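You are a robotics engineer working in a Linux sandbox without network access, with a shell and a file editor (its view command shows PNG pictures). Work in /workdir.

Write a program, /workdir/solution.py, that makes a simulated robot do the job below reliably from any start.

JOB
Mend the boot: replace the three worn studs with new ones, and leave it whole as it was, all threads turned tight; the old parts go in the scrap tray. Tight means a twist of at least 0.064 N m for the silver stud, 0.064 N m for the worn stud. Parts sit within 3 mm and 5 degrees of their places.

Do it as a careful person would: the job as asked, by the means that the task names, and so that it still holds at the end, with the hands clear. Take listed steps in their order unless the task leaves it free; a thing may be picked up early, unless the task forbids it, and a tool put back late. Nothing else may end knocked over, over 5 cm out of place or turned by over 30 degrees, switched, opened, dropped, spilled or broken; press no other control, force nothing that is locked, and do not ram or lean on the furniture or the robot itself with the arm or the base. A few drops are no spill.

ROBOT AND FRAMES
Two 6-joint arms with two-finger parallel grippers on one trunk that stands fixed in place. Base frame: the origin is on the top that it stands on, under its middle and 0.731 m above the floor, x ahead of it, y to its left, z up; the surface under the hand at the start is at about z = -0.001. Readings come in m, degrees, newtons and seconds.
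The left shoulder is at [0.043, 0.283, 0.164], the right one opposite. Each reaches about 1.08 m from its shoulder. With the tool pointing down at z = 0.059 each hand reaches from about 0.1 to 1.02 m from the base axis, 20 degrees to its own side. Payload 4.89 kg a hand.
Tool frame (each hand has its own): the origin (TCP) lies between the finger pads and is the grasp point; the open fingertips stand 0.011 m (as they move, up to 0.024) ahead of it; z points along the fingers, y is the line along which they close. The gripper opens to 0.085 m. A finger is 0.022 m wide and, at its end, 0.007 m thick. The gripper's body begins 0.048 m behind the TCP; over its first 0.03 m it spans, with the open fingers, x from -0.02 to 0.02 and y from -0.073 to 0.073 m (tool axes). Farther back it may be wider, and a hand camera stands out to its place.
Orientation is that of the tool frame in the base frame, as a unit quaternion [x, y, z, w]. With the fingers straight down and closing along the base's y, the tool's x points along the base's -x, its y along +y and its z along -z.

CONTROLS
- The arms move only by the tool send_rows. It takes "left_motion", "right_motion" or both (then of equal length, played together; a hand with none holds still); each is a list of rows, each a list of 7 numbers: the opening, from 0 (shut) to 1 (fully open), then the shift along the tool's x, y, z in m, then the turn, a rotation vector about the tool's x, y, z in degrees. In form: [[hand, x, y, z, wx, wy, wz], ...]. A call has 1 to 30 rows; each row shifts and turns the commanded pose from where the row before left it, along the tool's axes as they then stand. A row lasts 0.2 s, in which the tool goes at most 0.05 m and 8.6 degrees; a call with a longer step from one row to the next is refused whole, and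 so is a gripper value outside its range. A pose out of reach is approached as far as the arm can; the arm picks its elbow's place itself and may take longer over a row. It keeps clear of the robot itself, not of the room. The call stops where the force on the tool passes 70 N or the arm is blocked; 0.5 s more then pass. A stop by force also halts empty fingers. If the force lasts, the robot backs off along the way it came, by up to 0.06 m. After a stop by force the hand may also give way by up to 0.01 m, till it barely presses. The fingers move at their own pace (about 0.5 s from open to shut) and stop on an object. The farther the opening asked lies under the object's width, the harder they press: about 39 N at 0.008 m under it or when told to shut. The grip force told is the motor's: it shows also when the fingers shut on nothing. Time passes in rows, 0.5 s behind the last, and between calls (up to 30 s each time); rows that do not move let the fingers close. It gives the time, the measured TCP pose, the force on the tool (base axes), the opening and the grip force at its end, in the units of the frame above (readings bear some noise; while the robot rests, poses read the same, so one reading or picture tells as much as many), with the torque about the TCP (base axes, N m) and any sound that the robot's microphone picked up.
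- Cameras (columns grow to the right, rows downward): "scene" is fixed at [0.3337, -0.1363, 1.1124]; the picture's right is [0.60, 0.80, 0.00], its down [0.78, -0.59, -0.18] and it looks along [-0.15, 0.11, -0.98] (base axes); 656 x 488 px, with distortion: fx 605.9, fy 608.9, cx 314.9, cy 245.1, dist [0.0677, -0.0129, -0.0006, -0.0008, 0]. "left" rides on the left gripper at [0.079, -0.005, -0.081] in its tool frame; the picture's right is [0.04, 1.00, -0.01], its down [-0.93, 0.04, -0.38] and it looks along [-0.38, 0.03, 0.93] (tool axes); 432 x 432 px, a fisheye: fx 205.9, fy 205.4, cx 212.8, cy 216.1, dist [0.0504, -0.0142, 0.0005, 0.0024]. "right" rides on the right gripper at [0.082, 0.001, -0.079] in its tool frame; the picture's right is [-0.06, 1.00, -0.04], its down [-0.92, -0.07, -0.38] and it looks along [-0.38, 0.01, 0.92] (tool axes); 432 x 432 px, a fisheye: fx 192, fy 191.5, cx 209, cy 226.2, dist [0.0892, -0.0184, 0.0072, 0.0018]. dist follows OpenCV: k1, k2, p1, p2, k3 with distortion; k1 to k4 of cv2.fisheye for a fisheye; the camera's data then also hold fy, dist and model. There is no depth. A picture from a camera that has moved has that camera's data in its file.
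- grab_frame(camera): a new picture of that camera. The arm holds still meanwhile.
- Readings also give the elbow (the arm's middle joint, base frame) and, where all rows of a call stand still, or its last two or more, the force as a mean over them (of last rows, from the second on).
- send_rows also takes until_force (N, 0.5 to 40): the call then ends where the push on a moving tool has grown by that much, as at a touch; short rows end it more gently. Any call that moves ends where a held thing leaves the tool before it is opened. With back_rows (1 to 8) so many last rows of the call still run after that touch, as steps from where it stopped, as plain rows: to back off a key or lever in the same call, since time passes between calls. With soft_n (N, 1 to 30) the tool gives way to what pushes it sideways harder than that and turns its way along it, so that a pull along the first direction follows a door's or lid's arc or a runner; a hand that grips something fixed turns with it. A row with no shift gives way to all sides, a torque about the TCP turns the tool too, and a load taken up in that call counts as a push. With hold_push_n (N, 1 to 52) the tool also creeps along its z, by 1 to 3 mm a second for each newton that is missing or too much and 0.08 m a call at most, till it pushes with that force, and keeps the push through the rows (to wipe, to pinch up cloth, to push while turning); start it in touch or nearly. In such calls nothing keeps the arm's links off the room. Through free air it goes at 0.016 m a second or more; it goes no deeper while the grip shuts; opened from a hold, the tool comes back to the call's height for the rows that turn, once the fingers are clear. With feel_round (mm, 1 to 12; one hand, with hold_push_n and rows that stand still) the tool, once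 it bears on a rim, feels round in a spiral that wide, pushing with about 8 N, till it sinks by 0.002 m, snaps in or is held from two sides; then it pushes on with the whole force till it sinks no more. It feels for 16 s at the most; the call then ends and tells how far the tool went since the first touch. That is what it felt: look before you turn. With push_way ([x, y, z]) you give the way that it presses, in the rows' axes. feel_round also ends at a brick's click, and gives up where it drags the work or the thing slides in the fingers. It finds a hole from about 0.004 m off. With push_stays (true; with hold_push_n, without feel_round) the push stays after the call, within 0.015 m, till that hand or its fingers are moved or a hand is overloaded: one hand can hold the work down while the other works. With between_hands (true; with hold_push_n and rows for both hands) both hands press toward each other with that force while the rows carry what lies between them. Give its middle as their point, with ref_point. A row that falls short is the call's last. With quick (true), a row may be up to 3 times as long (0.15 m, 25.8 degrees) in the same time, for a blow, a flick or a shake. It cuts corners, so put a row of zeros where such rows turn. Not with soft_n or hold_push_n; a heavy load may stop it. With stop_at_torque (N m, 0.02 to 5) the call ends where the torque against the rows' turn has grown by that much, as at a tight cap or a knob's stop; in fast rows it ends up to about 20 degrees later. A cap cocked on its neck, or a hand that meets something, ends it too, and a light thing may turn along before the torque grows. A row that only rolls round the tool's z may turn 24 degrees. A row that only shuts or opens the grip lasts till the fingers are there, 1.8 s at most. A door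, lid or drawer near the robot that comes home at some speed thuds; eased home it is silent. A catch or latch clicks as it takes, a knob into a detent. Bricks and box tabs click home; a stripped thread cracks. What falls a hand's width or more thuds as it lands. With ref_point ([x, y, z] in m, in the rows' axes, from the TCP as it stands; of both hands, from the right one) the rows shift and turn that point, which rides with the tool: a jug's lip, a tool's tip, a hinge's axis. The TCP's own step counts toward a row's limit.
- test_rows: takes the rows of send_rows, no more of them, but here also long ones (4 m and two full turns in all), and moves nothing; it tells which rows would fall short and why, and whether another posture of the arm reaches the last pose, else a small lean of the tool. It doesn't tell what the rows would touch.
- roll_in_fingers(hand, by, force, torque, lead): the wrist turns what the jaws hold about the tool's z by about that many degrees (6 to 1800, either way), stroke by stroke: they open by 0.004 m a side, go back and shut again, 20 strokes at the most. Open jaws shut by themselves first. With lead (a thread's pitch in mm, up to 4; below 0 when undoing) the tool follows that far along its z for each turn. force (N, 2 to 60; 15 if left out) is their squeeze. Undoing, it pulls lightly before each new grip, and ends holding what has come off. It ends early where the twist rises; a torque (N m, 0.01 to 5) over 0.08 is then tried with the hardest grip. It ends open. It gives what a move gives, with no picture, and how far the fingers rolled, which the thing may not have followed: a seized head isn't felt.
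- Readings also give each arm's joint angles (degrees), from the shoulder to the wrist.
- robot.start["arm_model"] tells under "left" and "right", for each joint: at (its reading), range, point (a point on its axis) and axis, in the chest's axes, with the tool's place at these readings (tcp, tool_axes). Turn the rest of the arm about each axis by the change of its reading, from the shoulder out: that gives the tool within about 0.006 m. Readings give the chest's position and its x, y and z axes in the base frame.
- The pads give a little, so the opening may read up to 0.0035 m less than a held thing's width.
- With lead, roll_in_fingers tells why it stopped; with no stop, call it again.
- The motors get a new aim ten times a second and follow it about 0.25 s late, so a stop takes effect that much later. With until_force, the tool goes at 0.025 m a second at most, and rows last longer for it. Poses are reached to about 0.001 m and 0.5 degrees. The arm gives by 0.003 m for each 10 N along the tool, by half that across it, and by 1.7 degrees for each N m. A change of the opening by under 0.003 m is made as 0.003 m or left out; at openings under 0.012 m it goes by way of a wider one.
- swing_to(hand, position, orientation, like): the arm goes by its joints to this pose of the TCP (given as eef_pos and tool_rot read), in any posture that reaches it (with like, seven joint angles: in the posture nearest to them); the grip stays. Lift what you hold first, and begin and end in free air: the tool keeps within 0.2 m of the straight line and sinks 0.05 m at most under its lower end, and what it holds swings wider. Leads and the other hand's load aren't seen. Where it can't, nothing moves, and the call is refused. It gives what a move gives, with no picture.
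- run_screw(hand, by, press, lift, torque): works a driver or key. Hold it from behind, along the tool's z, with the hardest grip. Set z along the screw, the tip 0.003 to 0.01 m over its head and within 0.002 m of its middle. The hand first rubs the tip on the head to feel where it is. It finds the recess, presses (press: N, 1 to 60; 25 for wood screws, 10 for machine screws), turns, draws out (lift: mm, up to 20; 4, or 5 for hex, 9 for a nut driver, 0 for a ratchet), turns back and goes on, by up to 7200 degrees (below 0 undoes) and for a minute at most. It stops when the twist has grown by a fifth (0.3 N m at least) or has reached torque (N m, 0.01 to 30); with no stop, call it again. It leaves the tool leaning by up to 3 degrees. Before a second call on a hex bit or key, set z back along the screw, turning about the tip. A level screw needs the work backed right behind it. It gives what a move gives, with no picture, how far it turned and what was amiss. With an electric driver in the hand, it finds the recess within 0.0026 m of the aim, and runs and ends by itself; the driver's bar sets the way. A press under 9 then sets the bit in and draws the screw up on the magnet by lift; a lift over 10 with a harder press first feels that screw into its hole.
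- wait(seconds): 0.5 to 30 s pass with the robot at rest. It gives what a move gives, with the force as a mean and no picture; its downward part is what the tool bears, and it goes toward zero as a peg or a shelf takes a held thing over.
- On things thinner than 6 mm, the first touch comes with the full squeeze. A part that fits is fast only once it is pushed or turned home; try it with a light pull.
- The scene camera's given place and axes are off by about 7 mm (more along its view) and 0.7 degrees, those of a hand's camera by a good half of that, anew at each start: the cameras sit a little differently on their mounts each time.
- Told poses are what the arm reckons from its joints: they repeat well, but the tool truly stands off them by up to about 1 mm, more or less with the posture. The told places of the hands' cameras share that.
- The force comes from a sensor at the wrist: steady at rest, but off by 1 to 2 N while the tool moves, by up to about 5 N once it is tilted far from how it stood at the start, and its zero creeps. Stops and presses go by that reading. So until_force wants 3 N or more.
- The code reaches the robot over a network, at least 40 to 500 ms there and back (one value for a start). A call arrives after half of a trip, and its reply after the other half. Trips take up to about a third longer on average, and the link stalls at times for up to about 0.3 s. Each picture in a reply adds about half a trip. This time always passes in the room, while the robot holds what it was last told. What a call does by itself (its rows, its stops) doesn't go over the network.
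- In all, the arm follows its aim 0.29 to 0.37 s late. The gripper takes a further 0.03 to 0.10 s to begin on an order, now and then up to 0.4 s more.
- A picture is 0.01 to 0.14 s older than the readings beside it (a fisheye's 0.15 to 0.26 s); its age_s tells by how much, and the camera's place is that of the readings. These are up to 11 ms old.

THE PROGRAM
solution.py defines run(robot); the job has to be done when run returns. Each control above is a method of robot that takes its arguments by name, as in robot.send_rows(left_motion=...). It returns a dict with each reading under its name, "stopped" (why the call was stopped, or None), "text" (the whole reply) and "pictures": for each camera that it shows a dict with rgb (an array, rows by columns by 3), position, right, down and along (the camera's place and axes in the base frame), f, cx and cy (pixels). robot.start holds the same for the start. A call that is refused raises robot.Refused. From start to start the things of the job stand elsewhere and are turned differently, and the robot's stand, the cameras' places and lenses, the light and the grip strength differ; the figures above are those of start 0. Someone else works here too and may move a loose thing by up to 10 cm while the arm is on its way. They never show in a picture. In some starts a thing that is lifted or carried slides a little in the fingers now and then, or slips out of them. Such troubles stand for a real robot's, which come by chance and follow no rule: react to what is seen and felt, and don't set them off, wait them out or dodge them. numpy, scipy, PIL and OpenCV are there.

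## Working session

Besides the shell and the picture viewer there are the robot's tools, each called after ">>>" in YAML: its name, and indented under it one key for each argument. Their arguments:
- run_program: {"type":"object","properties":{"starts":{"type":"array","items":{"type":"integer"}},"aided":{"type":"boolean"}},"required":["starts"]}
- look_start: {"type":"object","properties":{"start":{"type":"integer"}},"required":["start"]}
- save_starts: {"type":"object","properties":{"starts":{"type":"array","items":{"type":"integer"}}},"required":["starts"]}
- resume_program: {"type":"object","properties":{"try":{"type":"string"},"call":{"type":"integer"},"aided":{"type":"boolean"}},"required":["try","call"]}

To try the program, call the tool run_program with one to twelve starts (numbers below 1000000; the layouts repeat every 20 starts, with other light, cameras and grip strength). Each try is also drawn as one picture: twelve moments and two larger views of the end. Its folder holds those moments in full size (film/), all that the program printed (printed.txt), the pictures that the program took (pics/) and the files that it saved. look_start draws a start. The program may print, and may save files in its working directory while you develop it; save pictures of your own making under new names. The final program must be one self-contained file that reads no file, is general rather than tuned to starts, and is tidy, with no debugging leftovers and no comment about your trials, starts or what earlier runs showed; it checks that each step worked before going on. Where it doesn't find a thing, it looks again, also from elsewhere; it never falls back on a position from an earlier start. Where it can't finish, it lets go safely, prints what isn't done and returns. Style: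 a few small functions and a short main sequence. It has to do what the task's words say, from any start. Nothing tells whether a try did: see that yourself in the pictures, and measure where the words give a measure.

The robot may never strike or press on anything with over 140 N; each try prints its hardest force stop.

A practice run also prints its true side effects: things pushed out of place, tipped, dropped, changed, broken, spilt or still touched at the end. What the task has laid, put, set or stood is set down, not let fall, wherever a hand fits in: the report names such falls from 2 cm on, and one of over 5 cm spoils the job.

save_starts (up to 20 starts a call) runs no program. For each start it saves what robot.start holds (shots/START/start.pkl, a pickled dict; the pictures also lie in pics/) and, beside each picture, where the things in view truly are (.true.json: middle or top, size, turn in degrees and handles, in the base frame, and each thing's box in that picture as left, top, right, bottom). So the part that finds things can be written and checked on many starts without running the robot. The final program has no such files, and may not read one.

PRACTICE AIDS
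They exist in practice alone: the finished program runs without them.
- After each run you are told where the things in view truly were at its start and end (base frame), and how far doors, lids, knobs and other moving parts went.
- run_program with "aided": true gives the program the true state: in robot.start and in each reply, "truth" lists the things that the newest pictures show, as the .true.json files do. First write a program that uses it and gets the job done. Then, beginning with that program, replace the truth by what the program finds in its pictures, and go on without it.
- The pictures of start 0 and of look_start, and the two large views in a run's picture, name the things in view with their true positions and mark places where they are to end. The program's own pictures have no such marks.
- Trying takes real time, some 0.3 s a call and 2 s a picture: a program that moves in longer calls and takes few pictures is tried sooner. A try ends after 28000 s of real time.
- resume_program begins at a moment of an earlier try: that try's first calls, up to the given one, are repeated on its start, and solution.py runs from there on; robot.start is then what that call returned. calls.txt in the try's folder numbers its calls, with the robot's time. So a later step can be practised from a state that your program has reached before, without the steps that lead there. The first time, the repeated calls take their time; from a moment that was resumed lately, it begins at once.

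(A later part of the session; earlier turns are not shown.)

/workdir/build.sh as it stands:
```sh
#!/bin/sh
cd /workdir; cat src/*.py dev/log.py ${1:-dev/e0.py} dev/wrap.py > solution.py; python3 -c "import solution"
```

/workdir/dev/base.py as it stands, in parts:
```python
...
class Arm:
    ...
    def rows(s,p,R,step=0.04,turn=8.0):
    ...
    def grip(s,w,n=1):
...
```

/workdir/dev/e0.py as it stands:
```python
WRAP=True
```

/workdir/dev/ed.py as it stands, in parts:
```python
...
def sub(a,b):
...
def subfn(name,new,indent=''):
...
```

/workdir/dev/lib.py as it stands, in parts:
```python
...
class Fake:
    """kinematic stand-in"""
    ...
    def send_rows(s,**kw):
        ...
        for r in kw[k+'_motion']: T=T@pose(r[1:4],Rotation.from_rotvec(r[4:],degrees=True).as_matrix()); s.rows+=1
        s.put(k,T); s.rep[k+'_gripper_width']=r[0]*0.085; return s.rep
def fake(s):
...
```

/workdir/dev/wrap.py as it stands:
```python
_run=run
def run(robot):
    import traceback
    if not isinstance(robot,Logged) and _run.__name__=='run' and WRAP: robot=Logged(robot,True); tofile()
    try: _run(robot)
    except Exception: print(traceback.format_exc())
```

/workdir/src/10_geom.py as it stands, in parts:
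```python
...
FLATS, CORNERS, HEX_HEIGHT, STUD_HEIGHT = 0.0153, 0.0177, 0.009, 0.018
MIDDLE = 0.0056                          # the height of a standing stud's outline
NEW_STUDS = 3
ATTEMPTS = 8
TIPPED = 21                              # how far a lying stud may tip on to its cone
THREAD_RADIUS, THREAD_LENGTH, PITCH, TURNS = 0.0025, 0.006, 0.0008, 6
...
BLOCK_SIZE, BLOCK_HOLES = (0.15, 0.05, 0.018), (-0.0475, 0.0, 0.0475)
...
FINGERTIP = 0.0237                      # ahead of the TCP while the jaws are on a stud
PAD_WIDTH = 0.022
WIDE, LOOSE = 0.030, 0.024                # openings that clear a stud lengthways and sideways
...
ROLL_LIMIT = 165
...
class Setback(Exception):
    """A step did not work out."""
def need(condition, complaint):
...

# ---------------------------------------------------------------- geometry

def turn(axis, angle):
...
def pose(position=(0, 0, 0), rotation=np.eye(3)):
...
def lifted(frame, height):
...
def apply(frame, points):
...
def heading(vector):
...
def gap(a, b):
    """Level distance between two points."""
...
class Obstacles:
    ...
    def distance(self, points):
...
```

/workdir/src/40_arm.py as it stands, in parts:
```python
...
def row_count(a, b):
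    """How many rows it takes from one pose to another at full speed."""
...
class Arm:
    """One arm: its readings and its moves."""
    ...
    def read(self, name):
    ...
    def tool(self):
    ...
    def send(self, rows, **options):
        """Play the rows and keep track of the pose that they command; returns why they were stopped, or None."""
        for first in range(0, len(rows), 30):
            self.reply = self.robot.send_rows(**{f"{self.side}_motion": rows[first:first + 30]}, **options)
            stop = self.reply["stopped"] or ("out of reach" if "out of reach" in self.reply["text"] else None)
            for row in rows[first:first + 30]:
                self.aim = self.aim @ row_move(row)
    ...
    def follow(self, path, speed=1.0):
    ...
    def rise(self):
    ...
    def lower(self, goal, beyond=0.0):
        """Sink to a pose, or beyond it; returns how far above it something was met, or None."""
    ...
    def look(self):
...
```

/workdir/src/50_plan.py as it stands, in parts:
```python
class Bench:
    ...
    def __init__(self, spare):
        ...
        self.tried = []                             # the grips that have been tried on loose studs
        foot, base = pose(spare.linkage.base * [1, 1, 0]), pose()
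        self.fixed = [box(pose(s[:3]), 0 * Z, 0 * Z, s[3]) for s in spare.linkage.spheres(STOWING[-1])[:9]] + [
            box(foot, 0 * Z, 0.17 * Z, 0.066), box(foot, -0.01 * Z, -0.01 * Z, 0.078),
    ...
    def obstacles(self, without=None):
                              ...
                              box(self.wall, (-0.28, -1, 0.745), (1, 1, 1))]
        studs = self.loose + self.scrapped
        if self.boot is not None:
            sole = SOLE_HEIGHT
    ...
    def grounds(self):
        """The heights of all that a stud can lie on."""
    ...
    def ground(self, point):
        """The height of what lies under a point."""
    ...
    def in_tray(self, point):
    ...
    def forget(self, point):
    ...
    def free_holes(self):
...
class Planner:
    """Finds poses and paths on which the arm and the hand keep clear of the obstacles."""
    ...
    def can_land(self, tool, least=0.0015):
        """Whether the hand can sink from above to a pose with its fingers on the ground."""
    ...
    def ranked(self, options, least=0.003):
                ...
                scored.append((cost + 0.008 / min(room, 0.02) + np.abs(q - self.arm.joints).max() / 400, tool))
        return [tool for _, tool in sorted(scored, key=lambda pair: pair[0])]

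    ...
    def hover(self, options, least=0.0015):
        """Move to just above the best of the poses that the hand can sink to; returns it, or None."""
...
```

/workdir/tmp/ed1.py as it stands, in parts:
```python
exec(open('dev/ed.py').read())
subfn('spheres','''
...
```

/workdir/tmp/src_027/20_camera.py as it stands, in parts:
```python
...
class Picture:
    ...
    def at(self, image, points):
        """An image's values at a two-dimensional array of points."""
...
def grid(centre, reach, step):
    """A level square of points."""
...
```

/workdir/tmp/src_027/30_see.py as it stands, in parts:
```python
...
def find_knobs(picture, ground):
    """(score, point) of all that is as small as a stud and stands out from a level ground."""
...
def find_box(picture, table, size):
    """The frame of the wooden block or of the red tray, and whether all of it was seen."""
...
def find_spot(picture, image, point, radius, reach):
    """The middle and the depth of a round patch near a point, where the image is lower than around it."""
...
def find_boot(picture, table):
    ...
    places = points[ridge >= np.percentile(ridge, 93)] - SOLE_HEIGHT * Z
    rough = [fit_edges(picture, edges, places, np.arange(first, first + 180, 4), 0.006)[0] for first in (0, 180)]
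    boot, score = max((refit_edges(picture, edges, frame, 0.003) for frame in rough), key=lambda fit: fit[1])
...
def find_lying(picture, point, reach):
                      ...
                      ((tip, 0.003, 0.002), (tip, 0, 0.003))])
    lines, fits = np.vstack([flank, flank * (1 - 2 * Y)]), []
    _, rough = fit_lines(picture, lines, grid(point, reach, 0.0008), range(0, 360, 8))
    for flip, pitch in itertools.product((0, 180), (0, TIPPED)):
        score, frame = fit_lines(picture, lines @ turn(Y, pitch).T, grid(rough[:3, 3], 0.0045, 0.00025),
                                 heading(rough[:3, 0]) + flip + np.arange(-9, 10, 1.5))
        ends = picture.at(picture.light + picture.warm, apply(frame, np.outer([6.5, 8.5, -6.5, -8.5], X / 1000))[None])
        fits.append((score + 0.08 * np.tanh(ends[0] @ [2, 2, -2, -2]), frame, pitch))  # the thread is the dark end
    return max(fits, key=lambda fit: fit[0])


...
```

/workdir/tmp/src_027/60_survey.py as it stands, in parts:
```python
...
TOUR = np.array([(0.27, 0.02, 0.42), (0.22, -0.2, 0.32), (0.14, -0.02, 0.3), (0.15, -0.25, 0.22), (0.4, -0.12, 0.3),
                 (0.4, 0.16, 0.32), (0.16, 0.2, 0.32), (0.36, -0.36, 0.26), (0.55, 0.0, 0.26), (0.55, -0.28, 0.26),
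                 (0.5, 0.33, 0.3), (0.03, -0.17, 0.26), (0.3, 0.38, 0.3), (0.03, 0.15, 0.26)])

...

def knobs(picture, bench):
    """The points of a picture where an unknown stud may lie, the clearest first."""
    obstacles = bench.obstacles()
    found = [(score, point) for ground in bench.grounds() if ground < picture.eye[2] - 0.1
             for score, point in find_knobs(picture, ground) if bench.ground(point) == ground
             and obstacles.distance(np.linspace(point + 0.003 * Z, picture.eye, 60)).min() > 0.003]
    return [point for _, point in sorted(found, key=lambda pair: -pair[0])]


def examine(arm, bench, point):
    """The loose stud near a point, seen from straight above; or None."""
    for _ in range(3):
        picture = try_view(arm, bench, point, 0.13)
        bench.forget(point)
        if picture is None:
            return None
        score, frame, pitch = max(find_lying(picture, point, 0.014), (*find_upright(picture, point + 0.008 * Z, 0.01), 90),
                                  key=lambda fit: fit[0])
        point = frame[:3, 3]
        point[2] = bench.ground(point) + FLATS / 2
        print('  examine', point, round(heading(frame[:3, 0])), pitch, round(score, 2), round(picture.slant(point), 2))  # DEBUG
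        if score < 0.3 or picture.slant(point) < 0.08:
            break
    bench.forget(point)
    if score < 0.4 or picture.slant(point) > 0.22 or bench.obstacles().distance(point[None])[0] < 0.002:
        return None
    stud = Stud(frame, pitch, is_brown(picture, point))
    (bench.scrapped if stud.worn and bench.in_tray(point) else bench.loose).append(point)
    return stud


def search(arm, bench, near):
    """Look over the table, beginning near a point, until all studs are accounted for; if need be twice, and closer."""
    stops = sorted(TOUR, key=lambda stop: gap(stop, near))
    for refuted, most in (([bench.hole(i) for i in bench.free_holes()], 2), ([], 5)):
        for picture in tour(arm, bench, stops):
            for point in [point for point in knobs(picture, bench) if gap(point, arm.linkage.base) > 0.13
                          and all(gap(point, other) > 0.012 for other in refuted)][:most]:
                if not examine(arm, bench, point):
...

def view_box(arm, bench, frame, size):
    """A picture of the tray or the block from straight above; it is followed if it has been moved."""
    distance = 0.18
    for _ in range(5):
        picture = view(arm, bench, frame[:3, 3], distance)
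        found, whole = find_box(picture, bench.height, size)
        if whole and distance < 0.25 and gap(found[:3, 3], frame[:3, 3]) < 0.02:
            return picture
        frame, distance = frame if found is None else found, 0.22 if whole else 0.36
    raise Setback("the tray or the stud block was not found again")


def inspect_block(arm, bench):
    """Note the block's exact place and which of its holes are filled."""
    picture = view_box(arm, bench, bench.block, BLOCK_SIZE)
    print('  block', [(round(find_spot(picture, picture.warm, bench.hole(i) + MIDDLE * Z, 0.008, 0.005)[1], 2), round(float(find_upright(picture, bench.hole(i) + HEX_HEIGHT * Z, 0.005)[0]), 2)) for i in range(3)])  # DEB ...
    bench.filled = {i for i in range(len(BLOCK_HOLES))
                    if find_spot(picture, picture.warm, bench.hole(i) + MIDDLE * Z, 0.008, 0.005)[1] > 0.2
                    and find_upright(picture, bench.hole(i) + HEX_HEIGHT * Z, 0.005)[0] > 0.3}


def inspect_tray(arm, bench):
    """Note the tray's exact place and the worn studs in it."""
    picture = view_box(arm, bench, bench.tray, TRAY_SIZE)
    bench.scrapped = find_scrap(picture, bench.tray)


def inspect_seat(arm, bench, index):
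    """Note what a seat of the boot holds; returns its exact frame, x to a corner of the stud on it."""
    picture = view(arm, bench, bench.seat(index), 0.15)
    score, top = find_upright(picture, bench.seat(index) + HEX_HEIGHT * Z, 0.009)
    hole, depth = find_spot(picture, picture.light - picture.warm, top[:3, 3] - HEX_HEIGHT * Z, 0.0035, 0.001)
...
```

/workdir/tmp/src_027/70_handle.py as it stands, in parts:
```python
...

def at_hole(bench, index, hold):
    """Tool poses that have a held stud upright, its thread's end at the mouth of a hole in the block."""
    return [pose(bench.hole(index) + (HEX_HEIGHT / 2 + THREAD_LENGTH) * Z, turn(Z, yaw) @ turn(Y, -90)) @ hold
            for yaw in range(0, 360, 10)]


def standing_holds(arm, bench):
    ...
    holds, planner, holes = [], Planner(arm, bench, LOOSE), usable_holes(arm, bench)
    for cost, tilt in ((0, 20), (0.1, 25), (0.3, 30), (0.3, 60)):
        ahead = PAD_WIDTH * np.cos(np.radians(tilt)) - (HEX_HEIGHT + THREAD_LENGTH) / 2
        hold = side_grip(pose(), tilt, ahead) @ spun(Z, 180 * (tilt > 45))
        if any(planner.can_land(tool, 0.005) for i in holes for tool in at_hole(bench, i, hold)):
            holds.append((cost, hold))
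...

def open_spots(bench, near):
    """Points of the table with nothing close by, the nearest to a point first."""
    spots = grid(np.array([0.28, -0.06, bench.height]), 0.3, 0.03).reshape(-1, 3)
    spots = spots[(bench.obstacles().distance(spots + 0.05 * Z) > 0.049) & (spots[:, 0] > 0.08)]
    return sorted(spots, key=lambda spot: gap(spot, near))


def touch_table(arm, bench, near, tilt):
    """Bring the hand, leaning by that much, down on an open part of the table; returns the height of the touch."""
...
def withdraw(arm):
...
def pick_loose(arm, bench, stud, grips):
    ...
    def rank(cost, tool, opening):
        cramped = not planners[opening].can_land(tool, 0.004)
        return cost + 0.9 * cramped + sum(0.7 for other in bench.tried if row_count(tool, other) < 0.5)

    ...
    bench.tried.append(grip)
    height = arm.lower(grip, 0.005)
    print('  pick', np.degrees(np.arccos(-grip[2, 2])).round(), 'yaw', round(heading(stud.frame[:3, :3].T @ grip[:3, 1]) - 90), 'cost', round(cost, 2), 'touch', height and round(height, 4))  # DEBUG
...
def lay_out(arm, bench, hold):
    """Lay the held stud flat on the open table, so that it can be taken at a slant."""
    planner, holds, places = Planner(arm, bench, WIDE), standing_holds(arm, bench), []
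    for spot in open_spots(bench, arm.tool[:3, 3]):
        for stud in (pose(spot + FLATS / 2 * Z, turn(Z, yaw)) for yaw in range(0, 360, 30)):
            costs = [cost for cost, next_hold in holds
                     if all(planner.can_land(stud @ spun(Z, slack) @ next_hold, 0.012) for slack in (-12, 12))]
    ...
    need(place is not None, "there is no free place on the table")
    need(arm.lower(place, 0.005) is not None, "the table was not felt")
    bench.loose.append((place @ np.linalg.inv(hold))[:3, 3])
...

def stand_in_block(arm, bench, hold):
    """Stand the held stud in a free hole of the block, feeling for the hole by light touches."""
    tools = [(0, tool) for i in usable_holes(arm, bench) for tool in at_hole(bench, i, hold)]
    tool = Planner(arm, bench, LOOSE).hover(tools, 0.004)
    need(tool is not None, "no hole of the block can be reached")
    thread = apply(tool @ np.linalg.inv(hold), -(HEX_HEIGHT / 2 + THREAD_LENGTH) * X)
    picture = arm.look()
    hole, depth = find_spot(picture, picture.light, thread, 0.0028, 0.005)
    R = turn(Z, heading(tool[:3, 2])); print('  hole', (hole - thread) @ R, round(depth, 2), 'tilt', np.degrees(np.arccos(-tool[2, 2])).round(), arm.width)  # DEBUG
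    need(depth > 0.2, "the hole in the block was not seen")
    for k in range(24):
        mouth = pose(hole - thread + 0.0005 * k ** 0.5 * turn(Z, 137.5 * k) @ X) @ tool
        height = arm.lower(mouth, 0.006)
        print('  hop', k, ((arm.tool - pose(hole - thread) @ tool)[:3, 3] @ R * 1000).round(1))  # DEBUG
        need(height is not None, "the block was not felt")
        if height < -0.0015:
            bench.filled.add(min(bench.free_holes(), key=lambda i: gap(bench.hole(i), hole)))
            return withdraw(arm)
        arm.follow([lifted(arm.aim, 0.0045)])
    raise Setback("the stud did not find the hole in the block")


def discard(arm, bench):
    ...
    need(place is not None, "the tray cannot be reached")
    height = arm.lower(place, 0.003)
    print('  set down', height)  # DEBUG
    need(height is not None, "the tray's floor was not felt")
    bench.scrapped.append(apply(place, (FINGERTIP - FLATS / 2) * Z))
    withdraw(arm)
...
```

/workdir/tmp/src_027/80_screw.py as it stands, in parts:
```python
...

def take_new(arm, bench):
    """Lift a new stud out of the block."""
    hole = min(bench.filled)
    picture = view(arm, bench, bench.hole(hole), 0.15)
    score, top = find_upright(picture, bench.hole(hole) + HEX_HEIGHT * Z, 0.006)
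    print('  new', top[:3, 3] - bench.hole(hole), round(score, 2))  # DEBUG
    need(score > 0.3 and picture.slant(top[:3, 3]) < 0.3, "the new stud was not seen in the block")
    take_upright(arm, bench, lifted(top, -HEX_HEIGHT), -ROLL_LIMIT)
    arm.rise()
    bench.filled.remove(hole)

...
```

```bash
cd /workdir && cat > tmp/ed2.py <<'E'
exec(open('dev/ed.py').read())
sub('''    lines, fits = np.vstack([flank, flank * (1 - 2 * Y)]), []
    _, rough = fit_lines(picture, lines, grid(point, reach, 0.0008), range(0, 360, 8))
    for flip, pitch in itertools.product((0, 180), (0, TIPPED)):
        score, frame = fit_lines(picture, lines @ turn(Y, pitch).T, grid(rough[:3, 3], 0.0045, 0.00025),
                                 heading(rough[:3, 0]) + flip + np.arange(-9, 10, 1.5))
        ends = picture.at(picture.light + picture.warm, apply(frame, np.outer([6.5, 8.5, -6.5, -8.5], X / 1000))[None])
        fits.append((score + 0.08 * np.tanh(ends[0] @ [2, 2, -2, -2]), frame, pitch))  # the thread is the dark end
    return max(fits, key=lambda fit: fit[0])
''','''    fits, ends = [], np.outer([6.5, 8.5, -6.5, -8.5], X / 1000)[None]
    for pitch, rarity in ((0, 0), (TIPPED, 0.03)):
        lines = np.vstack([flank, flank * (1 - 2 * Y)]) @ turn(Y, pitch).T
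        _, rough = fit_lines(picture, lines, grid(point, reach, 0.0008), range(0, 360, 8))
        for flip in (0, 180):
            score, frame = fit_lines(picture, lines, grid(rough[:3, 3], 0.0045, 0.00025),
                                     heading(rough[:3, 0]) + flip + np.arange(-9, 10, 1.5))
            dark_thread = picture.at(picture.light + picture.warm, apply(frame, ends))[0] @ [2, 2, -2, -2]
            fits.append((score + 0.08 * np.tanh(dark_thread) - rarity, frame, pitch))
    return max(fits, key=first)


def find_in_hole(picture, hole):
    """The frame of the stud that stands in a hole of the wooden block, or None."""
    score, top = find_upright(picture, hole + HEX_HEIGHT * Z, 0.006)
    _, greyness = find_spot(picture, picture.warm, hole + MIDDLE * Z, 0.008, 0.006)
    return lifted(top, -HEX_HEIGHT) if score > 0.12 and greyness > 0.2 else None
''')
sub('''# ---------------------------------------------------------------- geometry
''','''def first(entry):
    return entry[0]


# ---------------------------------------------------------------- geometry
''')
sub('''        for first in range(0, len(rows), 30):
            self.reply = self.robot.send_rows(**{f"{self.side}_motion": rows[first:first + 30]}, **options)''','''        for batch in (rows[i:i + 30] for i in range(0, len(rows), 30)):
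            self.reply = self.robot.send_rows(**{f"{self.side}_motion": batch}, **options)''')
sub('for row in rows[first:first + 30]:','for row in batch:')
sub('np.arange(first, first + 180, 4), 0.006)[0] for first in (0, 180)]','np.arange(yaw, yaw + 180, 4), 0.006)[0] for yaw in (0, 180)]')
sub('sorted(scored, key=lambda pair: pair[0])','sorted(scored, key=first)')
sub('''(0.55, -0.28, 0.26),
                 (0.5, 0.33, 0.3), (0.03, -0.17, 0.26), (0.3, 0.38, 0.3), (0.03, 0.15, 0.26)])''','''(0.55, -0.28, 0.26),
                 (0.03, -0.17, 0.26), (0.32, 0.27, 0.32), (0.03, 0.15, 0.26)])''')
subfn('knobs','''
def knobs(picture, bench):
    """The points of the work space where a picture may show an unknown stud, the clearest first."""
    obstacles = bench.obstacles()
    found = [(-score, point) for ground in bench.grounds() if ground < picture.eye[2] - 0.1
             for score, point in find_knobs(picture, ground)
             if point[0] > -0.11 and point[1] < 0.31 and bench.ground(point) == ground
             and obstacles.distance(np.linspace(point + 0.003 * Z, picture.eye, 60)).min() > 0.003]
    return [point for _, point in sorted(found, key=first)]
''')
subfn('examine','''
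def examine(arm, bench, point):
    """The loose stud near a point, seen from straight above, in doubt with the hand on other sides; or None."""
    fits, attitudes = [(0, None, None)], UPRIGHT
    for _ in range(4):
        picture = try_view(arm, bench, point, 0.13, attitudes)
        bench.forget(point)
        if picture is None:
            break
        on_end = *find_upright(picture, point + 0.008 * Z, 0.01), 90
        score, frame, pitch = max(find_lying(picture, point, 0.014), on_end, key=first)
        point, seen_at = frame[:3, 3], point[2]
        point[2] = bench.ground(point) + FLATS / 2
        slant = picture.slant(point)
        print('  examine', point, round(heading(frame[:3, 0])), pitch, round(score, 2), round(slant, 2))  # DEBUG
        if slant < 0.3 and abs(point[2] - seen_at) < 0.005 and bench.obstacles(point).distance(point[None])[0] > 0.002:
            fits.append((score - slant / 2, frame, pitch))
        if score < 0.33 or (fits[-1][0] > 0.5 and slant < 0.08):
            break
        if slant < 0.08:
            attitudes = [(-axes[:, 0] @ turn(Z, 120) @ picture.tool[:3, 0], axes) for _, axes in UPRIGHT]
    score, frame, pitch = max(fits, key=first)
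    if score < 0.4 or min(np.linalg.norm(frame[:3, 3] - other) for other in bench.mounted()) < 0.012:
        return None
    stud = Stud(frame, pitch, is_brown(picture, point))
    bench.forget(frame[:3, 3])
    (bench.scrapped if stud.worn and bench.in_tray(point) else bench.loose).append(frame[:3, 3])
    return stud
''')
E
python3 tmp/ed2.py; grep -n 'def examine' -A32 src/60_survey.py | head -5
```

```text
131:def examine(arm, bench, point):
132-    """The loose stud near a point, seen from straight above, in doubt with the hand on other sides; or None."""
133-    fits, attitudes = [(0, None, None)], UPRIGHT
134-    for _ in range(4):
135-        picture = try_view(arm, bench, point, 0.13, attitudes)
```

```bash
cd /workdir && cat > tmp/ed3.py <<'E'
exec(open('dev/ed.py').read())
subfn('examine','''
def examine(arm, bench, point):
    """The loose stud near a point, seen from straight above, in doubt with the hand on other sides; or None."""
    fits, attitudes = [(0.4, None)], UPRIGHT
    for _ in range(4):
        picture = try_view(arm, bench, point, 0.13, attitudes)
        bench.forget(point)
        if picture is None:
            break
        on_end = *find_upright(picture, point + 0.008 * Z, 0.01), 90
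        score, frame, pitch = max(find_lying(picture, point, 0.014), on_end, key=first)
        point = frame[:3, 3]
        point[2], slant = bench.ground(point) + FLATS / 2, picture.slant(point)
        bench.forget(point)
        print('  examine', point, round(heading(frame[:3, 0])), pitch, round(score, 2), round(slant, 2))  # DEBUG
        if score < 0.33 or bench.obstacles().distance(point[None])[0] < 0.002:
            break
        fits.append((score - max(0, slant - 0.08) / 2, Stud(frame, pitch, is_brown(picture, point))))
        if slant < 0.08 and score > 0.5:
            break
        if slant < 0.08:
            attitudes = [(-axes[:, 0] @ turn(Z, 120) @ picture.tool[:3, 0], axes) for _, axes in UPRIGHT]
    _, stud = max(fits, key=first)
    if stud:
        point = stud.frame[:3, 3]
        (bench.scrapped if stud.worn and bench.in_tray(point) else bench.loose).append(point)
    return stud
''')
subfn('view_box','''
def view_box(arm, bench, frame, size):
    """A picture of the tray or the block from straight above; it is followed if it has been moved."""
    distance = 0.16
    for _ in range(5):
        picture = view(arm, bench, apply(frame, size[2] * Z), distance)
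        found, whole = find_box(picture, bench.height, size)
        if whole and distance < 0.25 and gap(found[:3, 3], frame[:3, 3]) < 0.02:
            return picture
        frame, distance = frame if found is None else found, 0.18 if whole else 0.34
    raise Setback("the tray or the stud block was not found again")
''')
subfn('inspect_block','''
def inspect_block(arm, bench):
    """Note the block's exact place and which of its holes are filled."""
    picture = view_box(arm, bench, bench.block, BLOCK_SIZE)
    print('  block', [(round(float(find_spot(picture, picture.warm, bench.hole(i) + MIDDLE * Z, 0.008, 0.005)[1]), 2), round(float(find_upright(picture, bench.hole(i) + HEX_HEIGHT * Z, 0.005)[0]), 2)) for i in range(3)])  # DEBUG
    bench.filled = {i for i in range(len(BLOCK_HOLES)) if is_covered(picture, bench.hole(i))}
    for index in list(bench.filled):
        inspect_hole(arm, bench, index)


def inspect_hole(arm, bench, index):
    """The frame of the stud that stands in a hole of the block; if there is none, that is noted."""
    picture = view(arm, bench, bench.hole(index), 0.15)
    score, top = find_upright(picture, bench.hole(index) + HEX_HEIGHT * Z, 0.006)
    print('  new', top[:3, 3] - bench.hole(index), round(score, 2), round(picture.slant(top[:3, 3]), 2))  # DEBUG
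    if score > 0.15 and is_covered(picture, bench.hole(index)):
        return lifted(top, -HEX_HEIGHT)
    return bench.filled.remove(index)
''')
subfn('find_in_hole','''
def is_covered(picture, hole):
    """Whether there is something grey over a hole of the wooden block."""
    return find_spot(picture, picture.warm, hole + MIDDLE * Z, 0.008, 0.005)[1] > 0.2
''')
subfn('take_new','''
def take_new(arm, bench):
    """Lift a new stud out of the block."""
    index = min(bench.filled)
    foot = inspect_hole(arm, bench, index)
    need(foot is not None, "the new stud was not seen in the block")
    take_upright(arm, bench, foot, -ROLL_LIMIT)
    arm.rise()
    bench.filled.remove(index)
''')
subfn('at_hole','''
def at_hole(bench, index, hold):
    """Tool poses that have a held stud upright, with half of its thread in a hole of the block."""
    middle = bench.hole(index) + (HEX_HEIGHT + THREAD_LENGTH) / 2 * Z
    return [pose(middle, turn(Z, yaw) @ turn(Y, -90)) @ hold for yaw in range(0, 360, 10)]
''')
sub("for cost, tilt in ((0, 20), (0.1, 25), (0.3, 30), (0.3, 60)):","for cost, tilt in ((0, 20), (0.1, 25), (0.2, 30), (0.8, 60)):")
sub("if any(planner.can_land(tool, 0.005) for i in holes","if any(planner.can_land(tool, 0.009) for i in holes")
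subfn('stand_in_block','''
def stand_in_block(arm, bench, hold):
    """Stand the held stud in a free hole of the block, feeling for the hole by light touches."""
    tools = [(0, tool) for i in usable_holes(arm, bench) for tool in at_hole(bench, i, hold)]
    tool = Planner(arm, bench, LOOSE).hover(tools, 0.004)
    need(tool is not None, "no hole of the block can be reached")
    thread = apply(tool @ np.linalg.inv(hold), -(HEX_HEIGHT + THREAD_LENGTH) / 2 * X)
    arm.follow([pose(0.005 * (tool[:3, 2] * (1 - Z) + Z)) @ arm.aim])  # so that the stud does not hide the hole
    picture = arm.look()
    hole, depth = find_spot(picture, picture.light, thread, 0.0028, 0.005)
    R = turn(Z, heading(tool[:3, 2])); print('  hole', (hole - thread) @ R, round(depth, 2), 'tilt', np.degrees(np.arccos(-tool[2, 2])).round(), arm.width)  # DEBUG
    need(depth > 0.2, "the hole in the block was not seen")
    for k in range(20):
        height = arm.lower(pose(hole - thread + 0.0007 * k ** 0.5 * turn(Z, 137.5 * k) @ X) @ tool, 0.005)
        print('  hop', k, ((arm.tool - pose(hole - thread) @ tool)[:3, 3] @ R * 1000).round(1))  # DEBUG
        need(height is not None, "the block was not felt")
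        if height < 0.0015:
            bench.filled.add(min(bench.free_holes(), key=lambda i: gap(bench.hole(i), hole)))
            return withdraw(arm)
        arm.follow([lifted(arm.aim, 0.0045)])
    raise Setback("the stud did not find the hole in the block")
''')
subfn('open_spots','''
def open_spots(bench, near):
    """Points of the table with nothing close by and where no grip has been tried, the nearest to a point first."""
    spots, obstacles = grid(np.array([0.28, -0.06, bench.height]), 0.3, 0.03).reshape(-1, 3), bench.obstacles()
    spots = spots[(obstacles.distance(spots + 0.05 * Z) > 0.049) & (obstacles.distance(spots + 0.3 * Z) > 0.15)]
    return sorted((spot for spot in spots if spot[0] > 0.08 and all(gap(spot, grip[:3, 3]) > 0.04 for grip in bench.tried)),
                  key=lambda spot: gap(spot, near))
''')
sub('''    planner, holds, places = Planner(arm, bench, WIDE), standing_holds(arm, bench), []
''','''    planner, holds, places = Planner(arm, bench, WIDE), standing_holds(arm, bench), []
    corners = apply(hold, grid(FINGERTIP * Z, PAD_WIDTH / 2, PAD_WIDTH / 2))
    hold = lifted(hold, max(0, -FLATS / 2 - corners[..., 2].min()))
''')
sub("sum(0.7 for other in bench.tried if row_count(tool, other) < 0.5)","sum(0.9 for other in bench.tried if row_count(tool, other) < 0.7)")
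sub("    bench.scrapped.append(apply(place, (FINGERTIP - FLATS / 2) * Z))","    bench.scrapped.append(apply(place, (FINGERTIP - HEX_HEIGHT) * Z))")
sub("        studs = self.loose + self.scrapped\n","        studs = self.loose + [point + 0.004 * Z for point in self.scrapped]\n")
sub("height = arm.lower(grip, 0.005)","height = arm.lower(grip, 0.007)")
sub("arm.lower(place, 0.005)","arm.lower(place, 0.007)")
sub("height = arm.lower(place, 0.003)","height = arm.lower(place, 0.005)")
sub("ATTEMPTS = 8","ATTEMPTS = 20")
E
python3 tmp/ed3.py; cat > tmp/feas2.py <<'E'
exec(open('dev/lib.py').read())
import time
Fake.send_rows0=Fake.send_rows
Fake.send_rows=lambda s,**k:dict(s.send_rows0(**k),text='')
E
sed -i "s/s.put(k,T); s.rep\[k+'_gripper_width'\]/s.put(k,T); s.rep['text']=''; s.rep[k+'_gripper_width']/" dev/lib.py
cat > tmp/feas2.py <<'E'
exec(open('dev/lib.py').read())
import time
Arm.lower=lambda s,g,b=0:(s.follow([g]),0.0)[1]
Arm.holding=True
for s in range(20):
    a,b,studs=fake(s); b.filled=set(); t0=time.time()
    b.scrapped=[apply(b.tray,[x,0,0.013]) for x in (-0.02,0.02)]
    out=[[c for c,h in standing_holds(a,b)]]
    for f in studs:
        st=Stud(f,0,False); grips=carrying_grips(st)+[(c,f@h,LOOSE) for c,h in standing_holds(a,b)]
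        sys.stdout=open('/dev/null','w')
        try:
            cost,hold=pick_loose(a,b,st,grips); out.append(round(cost,2))
            if cost>=1: lay_out(a,b,hold); out.append(b.loose.pop()[:2].round(2).tolist())
        except Setback as e: out.append(e)
        sys.stdout=sys.__stdout__
    print(s,*out,round(time.time()-t0))
E
python3 tmp/feas2.py
```

```text
0 [0, 0.1, 0.2, 0.8] 1.0 [0.16, -0.18] 0 1
1 [0.2, 0.8] 1.0 [0.16, -0.18] 2.5 [0.43, -0.3] 1
2 [0, 0.1, 0.2, 0.8] 0 0 1
3 [0, 0.1, 0.2, 0.8] 2.88 [0.37, -0.06] 0 1
4 [0.2, 0.8] 1.0 [0.19, -0.27] 1.36 [0.16, -0.27] 1
5 [0, 0.1, 0.2, 0.8] 1.0 [0.25, -0.33] 0 1
6 [0.1, 0.2, 0.8] 3.62 [0.34, -0.03] 1.36 [0.22, -0.33] 1
7 [0, 0.1, 0.2, 0.8] 1.81 [0.13, -0.15] 1.0 [0.1, -0.24] 2
8 [0.2, 0.8] 2.5 [0.1, -0.24] 1.81 [0.1, -0.24] 1
9 [0.1, 0.2, 0.8] 1.0 [0.16, -0.27] 0.1 1
10 [0.1, 0.2, 0.8] 0.2 1.38 [0.34, -0.15] 1
11 [0.1, 0.2, 0.8] 2.86 [0.13, -0.18] 0.1 1
12 [0, 0.1, 0.2, 0.8] 1.36 [0.1, -0.24] 2.86 [0.25, -0.3] 1
13 [0.1, 0.2, 0.8] 1.0 [0.16, 0.15] 1.0 [0.19, -0.3] 1
14 [0.1, 0.2, 0.8] 0.1 2.5 [0.13, -0.15] 1
15 [0, 0.1, 0.2, 0.8] 1.0 [0.22, -0.3] 0 1
16 [0.2, 0.8] 1.75 [0.46, -0.12] 1.0 [0.13, -0.18] 1
17 [0.2, 0.8] 1.0 [0.16, -0.27] 0.2 1
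18 [0, 0.1, 0.2, 0.8] 0 2.5 [0.13, 0.18] 1
19 [0.1, 0.2, 0.8] 0.1 1.0 [0.16, -0.24] 1
```

```bash
cd /workdir && cat > tmp/ed4.py <<'E'
exec(open('dev/ed.py').read())
subfn('open_spots','''
def open_spots(bench, near):
    """Points of the table with nothing close by and where no grip has been tried, the nearest to a point first."""
    spots = grid(np.array([0.37, -0.06, bench.height]), 0.27, 0.03).reshape(-1, 3)
    spots = [spot for spot in spots[bench.obstacles().distance(spots + 0.05 * Z) > 0.049]
             if gap(spot, bench.spare_base) > 0.23 and all(gap(spot, grip[:3, 3]) > 0.04 for grip in bench.tried)]
    return sorted(spots, key=lambda spot: gap(spot, near))
''')
sub('''        foot, base = pose(spare.linkage.base * [1, 1, 0]), pose()
''','''        self.spare_base = spare.linkage.base * (1 - Z)
        foot, base = pose(self.spare_base), pose()
''')
E
python3 tmp/ed4.py; python3 tmp/feas2.py | cut -d']' -f2- | tr '\n' ';'; ./build.sh
```

```text
 1.0 [0.13, -0.18] 0 1; 1.0 [0.16, -0.18] 2.5 [0.43, -0.3] 2; 0 0 1; 2.88 [0.37, -0.09] 0 2; 1.0 [0.13, -0.15] 1.36 [0.43, -0.15] 2; 1.0 [0.28, -0.3] 0 1; 3.62 [0.1, -0.09] 1.36 [0.28, -0.33] 2; 1.81 [0.13, -0.15] 1.0 [0.16, -0.21] 2; 2.5 [0.37, -0.09] 1.81 [0.4, -0.3] 1; 1.0 [0.1, -0.18] 0.1 1; 0.2 1.38 [0.34, -0.15] 1; 2.86 [0.13, -0.18] 0.1 1; 1.36 [0.28, -0.3] 2.86 [0.1, -0.18] 1; 1.0 [0.16, 0.15] 1.0 [0.1, -0.18] 1; 0.1 2.5 [0.13, -0.15] 1; 1.0 [0.28, -0.33] 0 1; 1.75 [0.46, -0.12] 1.0 [0.13, -0.18] 1; 1.0 [0.1, -0.18] 0.2 1; 0 2.5 [0.13, 0.18] 1; 0.1 1.0 [0.19, -0.18] 1;
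```

>>> run_program:
  starts: [1,4,7,8,16,3,6,12]
  aided: true

```text
start 1: the program ran to its end; ended at 1129 s after 599 calls; force stops 0; side effects: none; picture: runs/034_start1/film.png
truly, at the start (base frame, m): silver stud middle [0.133, -0.222, -0.001], turned 175.0 degrees; silver stud middle [0.284, 0.101, 0.145], turned -91.0 degrees; silver stud middle [0.232, -0.024, 0.145], turned -91.0 degrees; silver stud middle [0.213, -0.246, 0.016], turned 114.0 degrees; silver stud middle [0.176, -0.339, -0.001], turned -174.0 degrees; silver stud middle [0.28, -0.085, 0.145], turned -91.0 degrees; worn stud middle [0.243, 0.102, 0.145], turned -91.0 degrees; worn stud middle [0.29, -0.025, 0.145], turned -91.0 degrees; worn stud middle [0.234, -0.084, 0.145], turned -91.0 degrees; scrap tray top [0.321, -0.255, -0.004], turned -88.0 degrees; rugby boot middle [0.261, 0.003, 0.065], turned -91.0 degrees
truly, at the end (base frame, m): silver stud middle [0.235, -0.085, 0.145], turned 22.0 degrees; silver stud middle [0.284, 0.1, 0.145], turned -91.0 degrees; silver stud middle [0.233, -0.025, 0.145], turned -91.0 degrees; silver stud middle [0.243, 0.1, 0.145], turned 160.0 degrees; silver stud middle [0.291, -0.026, 0.145], turned 34.0 degrees; silver stud middle [0.281, -0.086, 0.145], turned -91.0 degrees; worn stud middle [0.319, -0.237, 0.008], turned 120.0 degrees; worn stud middle [0.321, -0.274, 0.008], turned 120.0 degrees; worn stud middle [0.319, -0.217, 0.008], turned 120.0 degrees; scrap tray top [0.321, -0.255, -0.004], turned -88.0 degrees; rugby boot middle [0.262, 0.002, 0.065], turned -91.0 degrees; scrap tray middle [0.321, -0.255, 0.003], turned -88.0 degrees; stud block middle [0.213, -0.246, 0.001], turned -103.0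 degrees

start 4: the program ran to its end; ended at 1155 s after 615 calls; force stops 0; side effects: none; picture: runs/034_start4/film.png
truly, at the start (base frame, m): silver stud middle [0.165, -0.347, 0.002], turned -100.0 degrees; silver stud middle [0.312, 0.076, 0.147], turned -94.0 degrees; silver stud middle [0.254, -0.047, 0.147], turned -94.0 degrees; silver stud middle [0.271, -0.275, 0.018], turned -6.0 degrees; silver stud middle [0.192, -0.195, 0.002], turned 56.0 degrees; silver stud middle [0.299, -0.11, 0.147], turned -94.0 degrees; worn stud middle [0.271, 0.079, 0.147], turned -94.0 degrees; worn stud middle [0.312, -0.05, 0.147], turned -94.0 degrees; worn stud middle [0.253, -0.107, 0.147], turned -94.0 degrees; scrap tray top [0.398, -0.283, -0.002], turned -93.0 degrees; rugby boot middle [0.285, -0.02, 0.067], turned -94.0 degrees
truly, at the end (base frame, m): silver stud middle [0.312, -0.051, 0.147], turned 91.0 degrees; silver stud middle [0.312, 0.075, 0.147], turned -94.0 degrees; silver stud middle [0.254, -0.047, 0.147], turned -94.0 degrees; silver stud middle [0.271, 0.078, 0.147], turned 40.0 degrees; silver stud middle [0.253, -0.107, 0.147], turned 20.0 degrees; silver stud middle [0.299, -0.11, 0.147], turned -94.0 degrees; worn stud middle [0.401, -0.264, 0.01], turned 120.0 degrees; worn stud middle [0.396, -0.304, 0.01], turned 119.0 degrees; worn stud middle [0.4, -0.245, 0.01], turned 120.0 degrees; scrap tray top [0.399, -0.283, -0.002], turned -94.0 degrees; rugby boot middle [0.285, -0.021, 0.067], turned -94.0 degrees; stud block middle [0.271, -0.275, 0.003], turned -75.0 degrees

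start 7: the program ran to its end; ended at 1124 s after 641 calls; force stops 0; side effects: none; picture: runs/034_start7/film.png
truly, at the start (base frame, m): silver stud middle [0.157, 0.053, 0.0], turned -57.0 degrees; silver stud middle [0.29, 0.188, 0.146], turned -91.0 degrees; silver stud middle [0.237, 0.064, 0.146], turned -91.0 degrees; silver stud middle [0.229, -0.172, 0.017], turned -28.0 degrees; silver stud middle [0.154, -0.283, 0.0], turned -160.0 degrees; silver stud middle [0.285, 0.003, 0.146], turned -91.0 degrees; worn stud middle [0.249, 0.189, 0.146], turned -91.0 degrees; worn stud middle [0.295, 0.062, 0.146], turned -91.0 degrees; worn stud middle [0.239, 0.004, 0.146], turned -91.0 degrees; scrap tray top [0.354, -0.152, -0.003], turned -69.0 degrees; scrap tray middle [0.354, -0.152, 0.004], turned -69.0 degrees; rugby boot middle [0.267, 0.091, 0.066], turned -91.0 degrees; stud block middle [0.229, -0.172, 0.002], turned -77.0 degrees
truly, at the end (base frame, m): silver stud middle [0.294, 0.062, 0.146], turned 39.0 degrees; silver stud middle [0.29, 0.188, 0.146], turned -92.0 degrees; silver stud middle [0.236, 0.064, 0.146], turned -92.0 degrees; silver stud middle [0.249, 0.189, 0.146], turned 49.0 degrees; silver stud middle [0.237, 0.004, 0.146], turned 31.0 degrees; silver stud middle [0.283, 0.002, 0.146], turned -92.0 degrees; worn stud middle [0.346, -0.135, 0.009], turned 150.0 degrees; worn stud middle [0.362, -0.171, 0.009], turned 150.0 degrees; worn stud middle [0.353, -0.152, 0.009], turned 149.0 degrees; scrap tray top [0.354, -0.152, -0.003], turned -69.0 degrees; rugby boot middle [0.266, 0.091, 0.066], turned -92.0 degrees; scrap tray middle [0.354, -0.152, 0.004], turned -69.0 degrees; stud block middle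 [0.229, -0.171, 0.002], turned -77.0 degrees

start 8: the program ran to its end; ended at 1197 s after 647 calls; force stops 0; side effects: none; picture: runs/034_start8/film.png
truly, at the start (base frame, m): silver stud middle [0.127, -0.061, 0.005], turned 106.0 degrees; silver stud middle [0.257, 0.145, 0.151], turned -88.0 degrees; silver stud middle [0.211, 0.017, 0.151], turned -88.0 degrees; silver stud middle [0.202, -0.2, 0.022], turned -109.0 degrees; silver stud middle [0.184, -0.296, 0.005], turned 34.0 degrees; silver stud middle [0.262, -0.041, 0.151], turned -88.0 degrees; worn stud middle [0.216, 0.144, 0.151], turned -88.0 degrees; worn stud middle [0.269, 0.019, 0.151], turned -88.0 degrees; worn stud middle [0.216, -0.042, 0.151], turned -88.0 degrees; scrap tray top [0.313, -0.222, 0.002], turned -83.0 degrees; rugby boot middle [0.239, 0.046, 0.071], turned -88.0 degrees; scrap tray middle [0.313, -0.222, 0.009], turned -83.0 degrees
truly, at the end (base frame, m): silver stud middle [0.269, 0.019, 0.151], turned 29.0 degrees; silver stud middle [0.256, 0.145, 0.151], turned -88.0 degrees; silver stud middle [0.211, 0.017, 0.151], turned -88.0 degrees; silver stud middle [0.215, 0.143, 0.151], turned -80.0 degrees; silver stud middle [0.216, -0.043, 0.151], turned -159.0 degrees; silver stud middle [0.262, -0.041, 0.151], turned -88.0 degrees; worn stud middle [0.309, -0.204, 0.014], turned 120.0 degrees; worn stud middle [0.313, -0.243, 0.014], turned 119.0 degrees; worn stud middle [0.307, -0.184, 0.014], turned 119.0 degrees; scrap tray top [0.313, -0.223, 0.002], turned -83.0 degrees; rugby boot middle [0.239, 0.046, 0.071], turned -88.0 degrees; scrap tray middle [0.313, -0.223, 0.009], turned -83.0 degrees; stud block middle [0.202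, -0.2, 0.007], turned -94.0 degrees

start 16: the program ran to its end; ended at 819 s after 464 calls; force stops 0; side effects: none; picture: runs/034_start16/film.png
truly, at the start (base frame, m): silver stud middle [0.401, -0.128, 0.004], turned -113.0 degrees; silver stud middle [0.321, 0.016, 0.15], turned -94.0 degrees; silver stud middle [0.263, -0.106, 0.15], turned -94.0 degrees; silver stud middle [0.252, -0.354, 0.021], turned 27.0 degrees; silver stud middle [0.174, -0.117, 0.004], turned 180.0 degrees; silver stud middle [0.308, -0.169, 0.15], turned -94.0 degrees; worn stud middle [0.28, 0.019, 0.15], turned -94.0 degrees; worn stud middle [0.321, -0.11, 0.15], turned -94.0 degrees; worn stud middle [0.262, -0.166, 0.15], turned -94.0 degrees; scrap tray top [0.386, -0.299, 0.001], turned -97.0 degrees; rugby boot middle [0.294, -0.08, 0.07], turned -94.0 degrees
truly, at the end (base frame, m): silver stud middle [0.322, -0.11, 0.15], turned 81.0 degrees; silver stud middle [0.322, 0.016, 0.15], turned -94.0 degrees; silver stud middle [0.264, -0.106, 0.15], turned -94.0 degrees; silver stud middle [0.281, 0.019, 0.15], turned 49.0 degrees; silver stud middle [0.264, -0.402, 0.021], turned 10.0 degrees; silver stud middle [0.309, -0.169, 0.15], turned -94.0 degrees; worn stud middle [0.387, -0.281, 0.013], turned 90.0 degrees; worn stud middle [0.263, -0.166, 0.15], turned -94.0 degrees; scrap tray top [0.386, -0.299, 0.001], turned -97.0 degrees; stud block middle [0.252, -0.355, 0.006], turned -76.0 degrees; scrap tray middle [0.386, -0.299, 0.008], turned -97.0 degrees; rugby boot middle [0.295, -0.08, 0.07], turned -94.0 degrees

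start 3: the program ran to its end; ended at 1036 s after 565 calls; force stops 0; side effects: none; picture: runs/034_start3/film.png
truly, at the start (base frame, m): silver stud middle [0.095, -0.067, 0.004], turned 41.0 degrees; silver stud middle [0.272, 0.125, 0.149], turned -97.0 degrees; silver stud middle [0.208, 0.006, 0.149], turned -97.0 degrees; silver stud middle [0.186, -0.256, 0.02], turned 23.0 degrees; silver stud middle [0.139, -0.206, 0.004], turned -168.0 degrees; silver stud middle [0.249, -0.059, 0.149], turned -97.0 degrees; worn stud middle [0.231, 0.13, 0.149], turned -97.0 degrees; worn stud middle [0.265, -0.001, 0.149], turned -97.0 degrees; worn stud middle [0.204, -0.054, 0.149], turned -97.0 degrees; scrap tray top [0.345, -0.199, 0.0], turned -91.0 degrees; rugby boot middle [0.24, 0.031, 0.07], turned -97.0 degrees
truly, at the end (base frame, m): silver stud middle [0.265, -0.001, 0.149], turned 30.0 degrees; silver stud middle [0.271, 0.125, 0.149], turned -97.0 degrees; silver stud middle [0.208, 0.006, 0.149], turned -97.0 degrees; silver stud middle [0.231, 0.13, 0.149], turned 99.0 degrees; silver stud middle [0.204, -0.054, 0.149], turned 20.0 degrees; silver stud middle [0.249, -0.06, 0.149], turned -97.0 degrees; worn stud middle [0.343, -0.18, 0.012], turned 119.0 degrees; worn stud middle [0.344, -0.221, 0.012], turned 119.0 degrees; worn stud middle [0.362, -0.18, 0.012], turned 30.0 degrees; scrap tray top [0.345, -0.199, 0.0], turned -91.0 degrees; rugby boot middle [0.24, 0.03, 0.07], turned -97.0 degrees; scrap tray middle [0.345, -0.199, 0.007], turned -91.0 degrees

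start 6: the program ran to its end; ended at 1058 s after 606 calls; force stops 0; side effects: none; picture: runs/034_start6/film.png
truly, at the start (base frame, m): silver stud middle [0.119, -0.007, 0.006], turned -16.0 degrees; silver stud middle [0.283, 0.17, 0.151], turned -95.0 degrees; silver stud middle [0.224, 0.049, 0.151], turned -95.0 degrees; silver stud middle [0.187, -0.181, 0.022], turned -10.0 degrees; silver stud middle [0.123, -0.243, 0.006], turned 151.0 degrees; silver stud middle [0.268, -0.015, 0.151], turned -95.0 degrees; worn stud middle [0.243, 0.174, 0.151], turned -95.0 degrees; worn stud middle [0.282, 0.044, 0.151], turned -95.0 degrees; worn stud middle [0.222, -0.011, 0.151], turned -95.0 degrees; scrap tray top [0.314, -0.206, 0.002], turned -84.0 degrees; rugby boot middle [0.255, 0.074, 0.072], turned -95.0 degrees; scrap tray middle [0.314, -0.206, 0.009], turned -84.0 degrees
truly, at the end (base frame, m): silver stud middle [0.281, 0.043, 0.151], turned -179.0 degrees; silver stud middle [0.284, 0.169, 0.151], turned -95.0 degrees; silver stud middle [0.223, 0.048, 0.151], turned -95.0 degrees; silver stud middle [0.243, 0.173, 0.151], turned 48.0 degrees; silver stud middle [0.22, -0.012, 0.151], turned -99.0 degrees; silver stud middle [0.266, -0.016, 0.151], turned -95.0 degrees; worn stud middle [0.31, -0.186, 0.014], turned 120.0 degrees; worn stud middle [0.314, -0.226, 0.014], turned 119.0 degrees; worn stud middle [0.309, -0.165, 0.014], turned 120.0 degrees; scrap tray top [0.314, -0.206, 0.002], turned -84.0 degrees; rugby boot middle [0.255, 0.073, 0.072], turned -95.0 degrees; scrap tray middle [0.314, -0.206, 0.009], turned -84.0 degrees; stud block middle [0.187, -0.18, 0.007], turned -106.0 degrees

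start 12: the program ran to its end; ended at 1291 s after 703 calls; force stops 0; side effects: none; picture: runs/034_start12/film.png
truly, at the start (base frame, m): silver stud middle [0.141, -0.17, 0.002], turned 123.0 degrees; silver stud middle [0.288, 0.176, 0.148], turned -93.0 degrees; silver stud middle [0.232, 0.053, 0.148], turned -93.0 degrees; silver stud middle [0.19, -0.178, 0.018], turned 87.0 degrees; silver stud middle [0.225, -0.193, 0.002], turned -109.0 degrees; silver stud middle [0.278, -0.01, 0.148], turned -93.0 degrees; worn stud middle [0.247, 0.178, 0.148], turned -93.0 degrees; worn stud middle [0.29, 0.05, 0.148], turned -93.0 degrees; worn stud middle [0.232, -0.007, 0.148], turned -93.0 degrees; scrap tray top [0.331, -0.2, -0.002], turned -105.0 degrees; rugby boot middle [0.262, 0.079, 0.068], turned -93.0 degrees
truly, at the end (base frame, m): silver stud middle [0.289, 0.05, 0.148], turned -149.0 degrees; silver stud middle [0.231, 0.053, 0.148], turned -93.0 degrees; silver stud middle [0.246, 0.178, 0.148], turned 170.0 degrees; silver stud middle [0.231, -0.007, 0.148], turned -40.0 degrees; silver stud middle [0.277, -0.009, 0.148], turned -93.0 degrees; worn stud middle [0.334, -0.183, 0.01], turned 120.0 degrees; worn stud middle [0.324, -0.22, 0.01], turned 120.0 degrees; worn stud middle [0.319, -0.24, 0.01], turned 120.0 degrees; scrap tray top [0.331, -0.201, -0.002], turned -105.0 degrees; rugby boot middle [0.262, 0.08, 0.068], turned -93.0 degrees; scrap tray middle [0.331, -0.201, 0.005], turned -105.0 degrees; stud block middle [0.191, -0.18, 0.003], turned -94.0 degrees
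```

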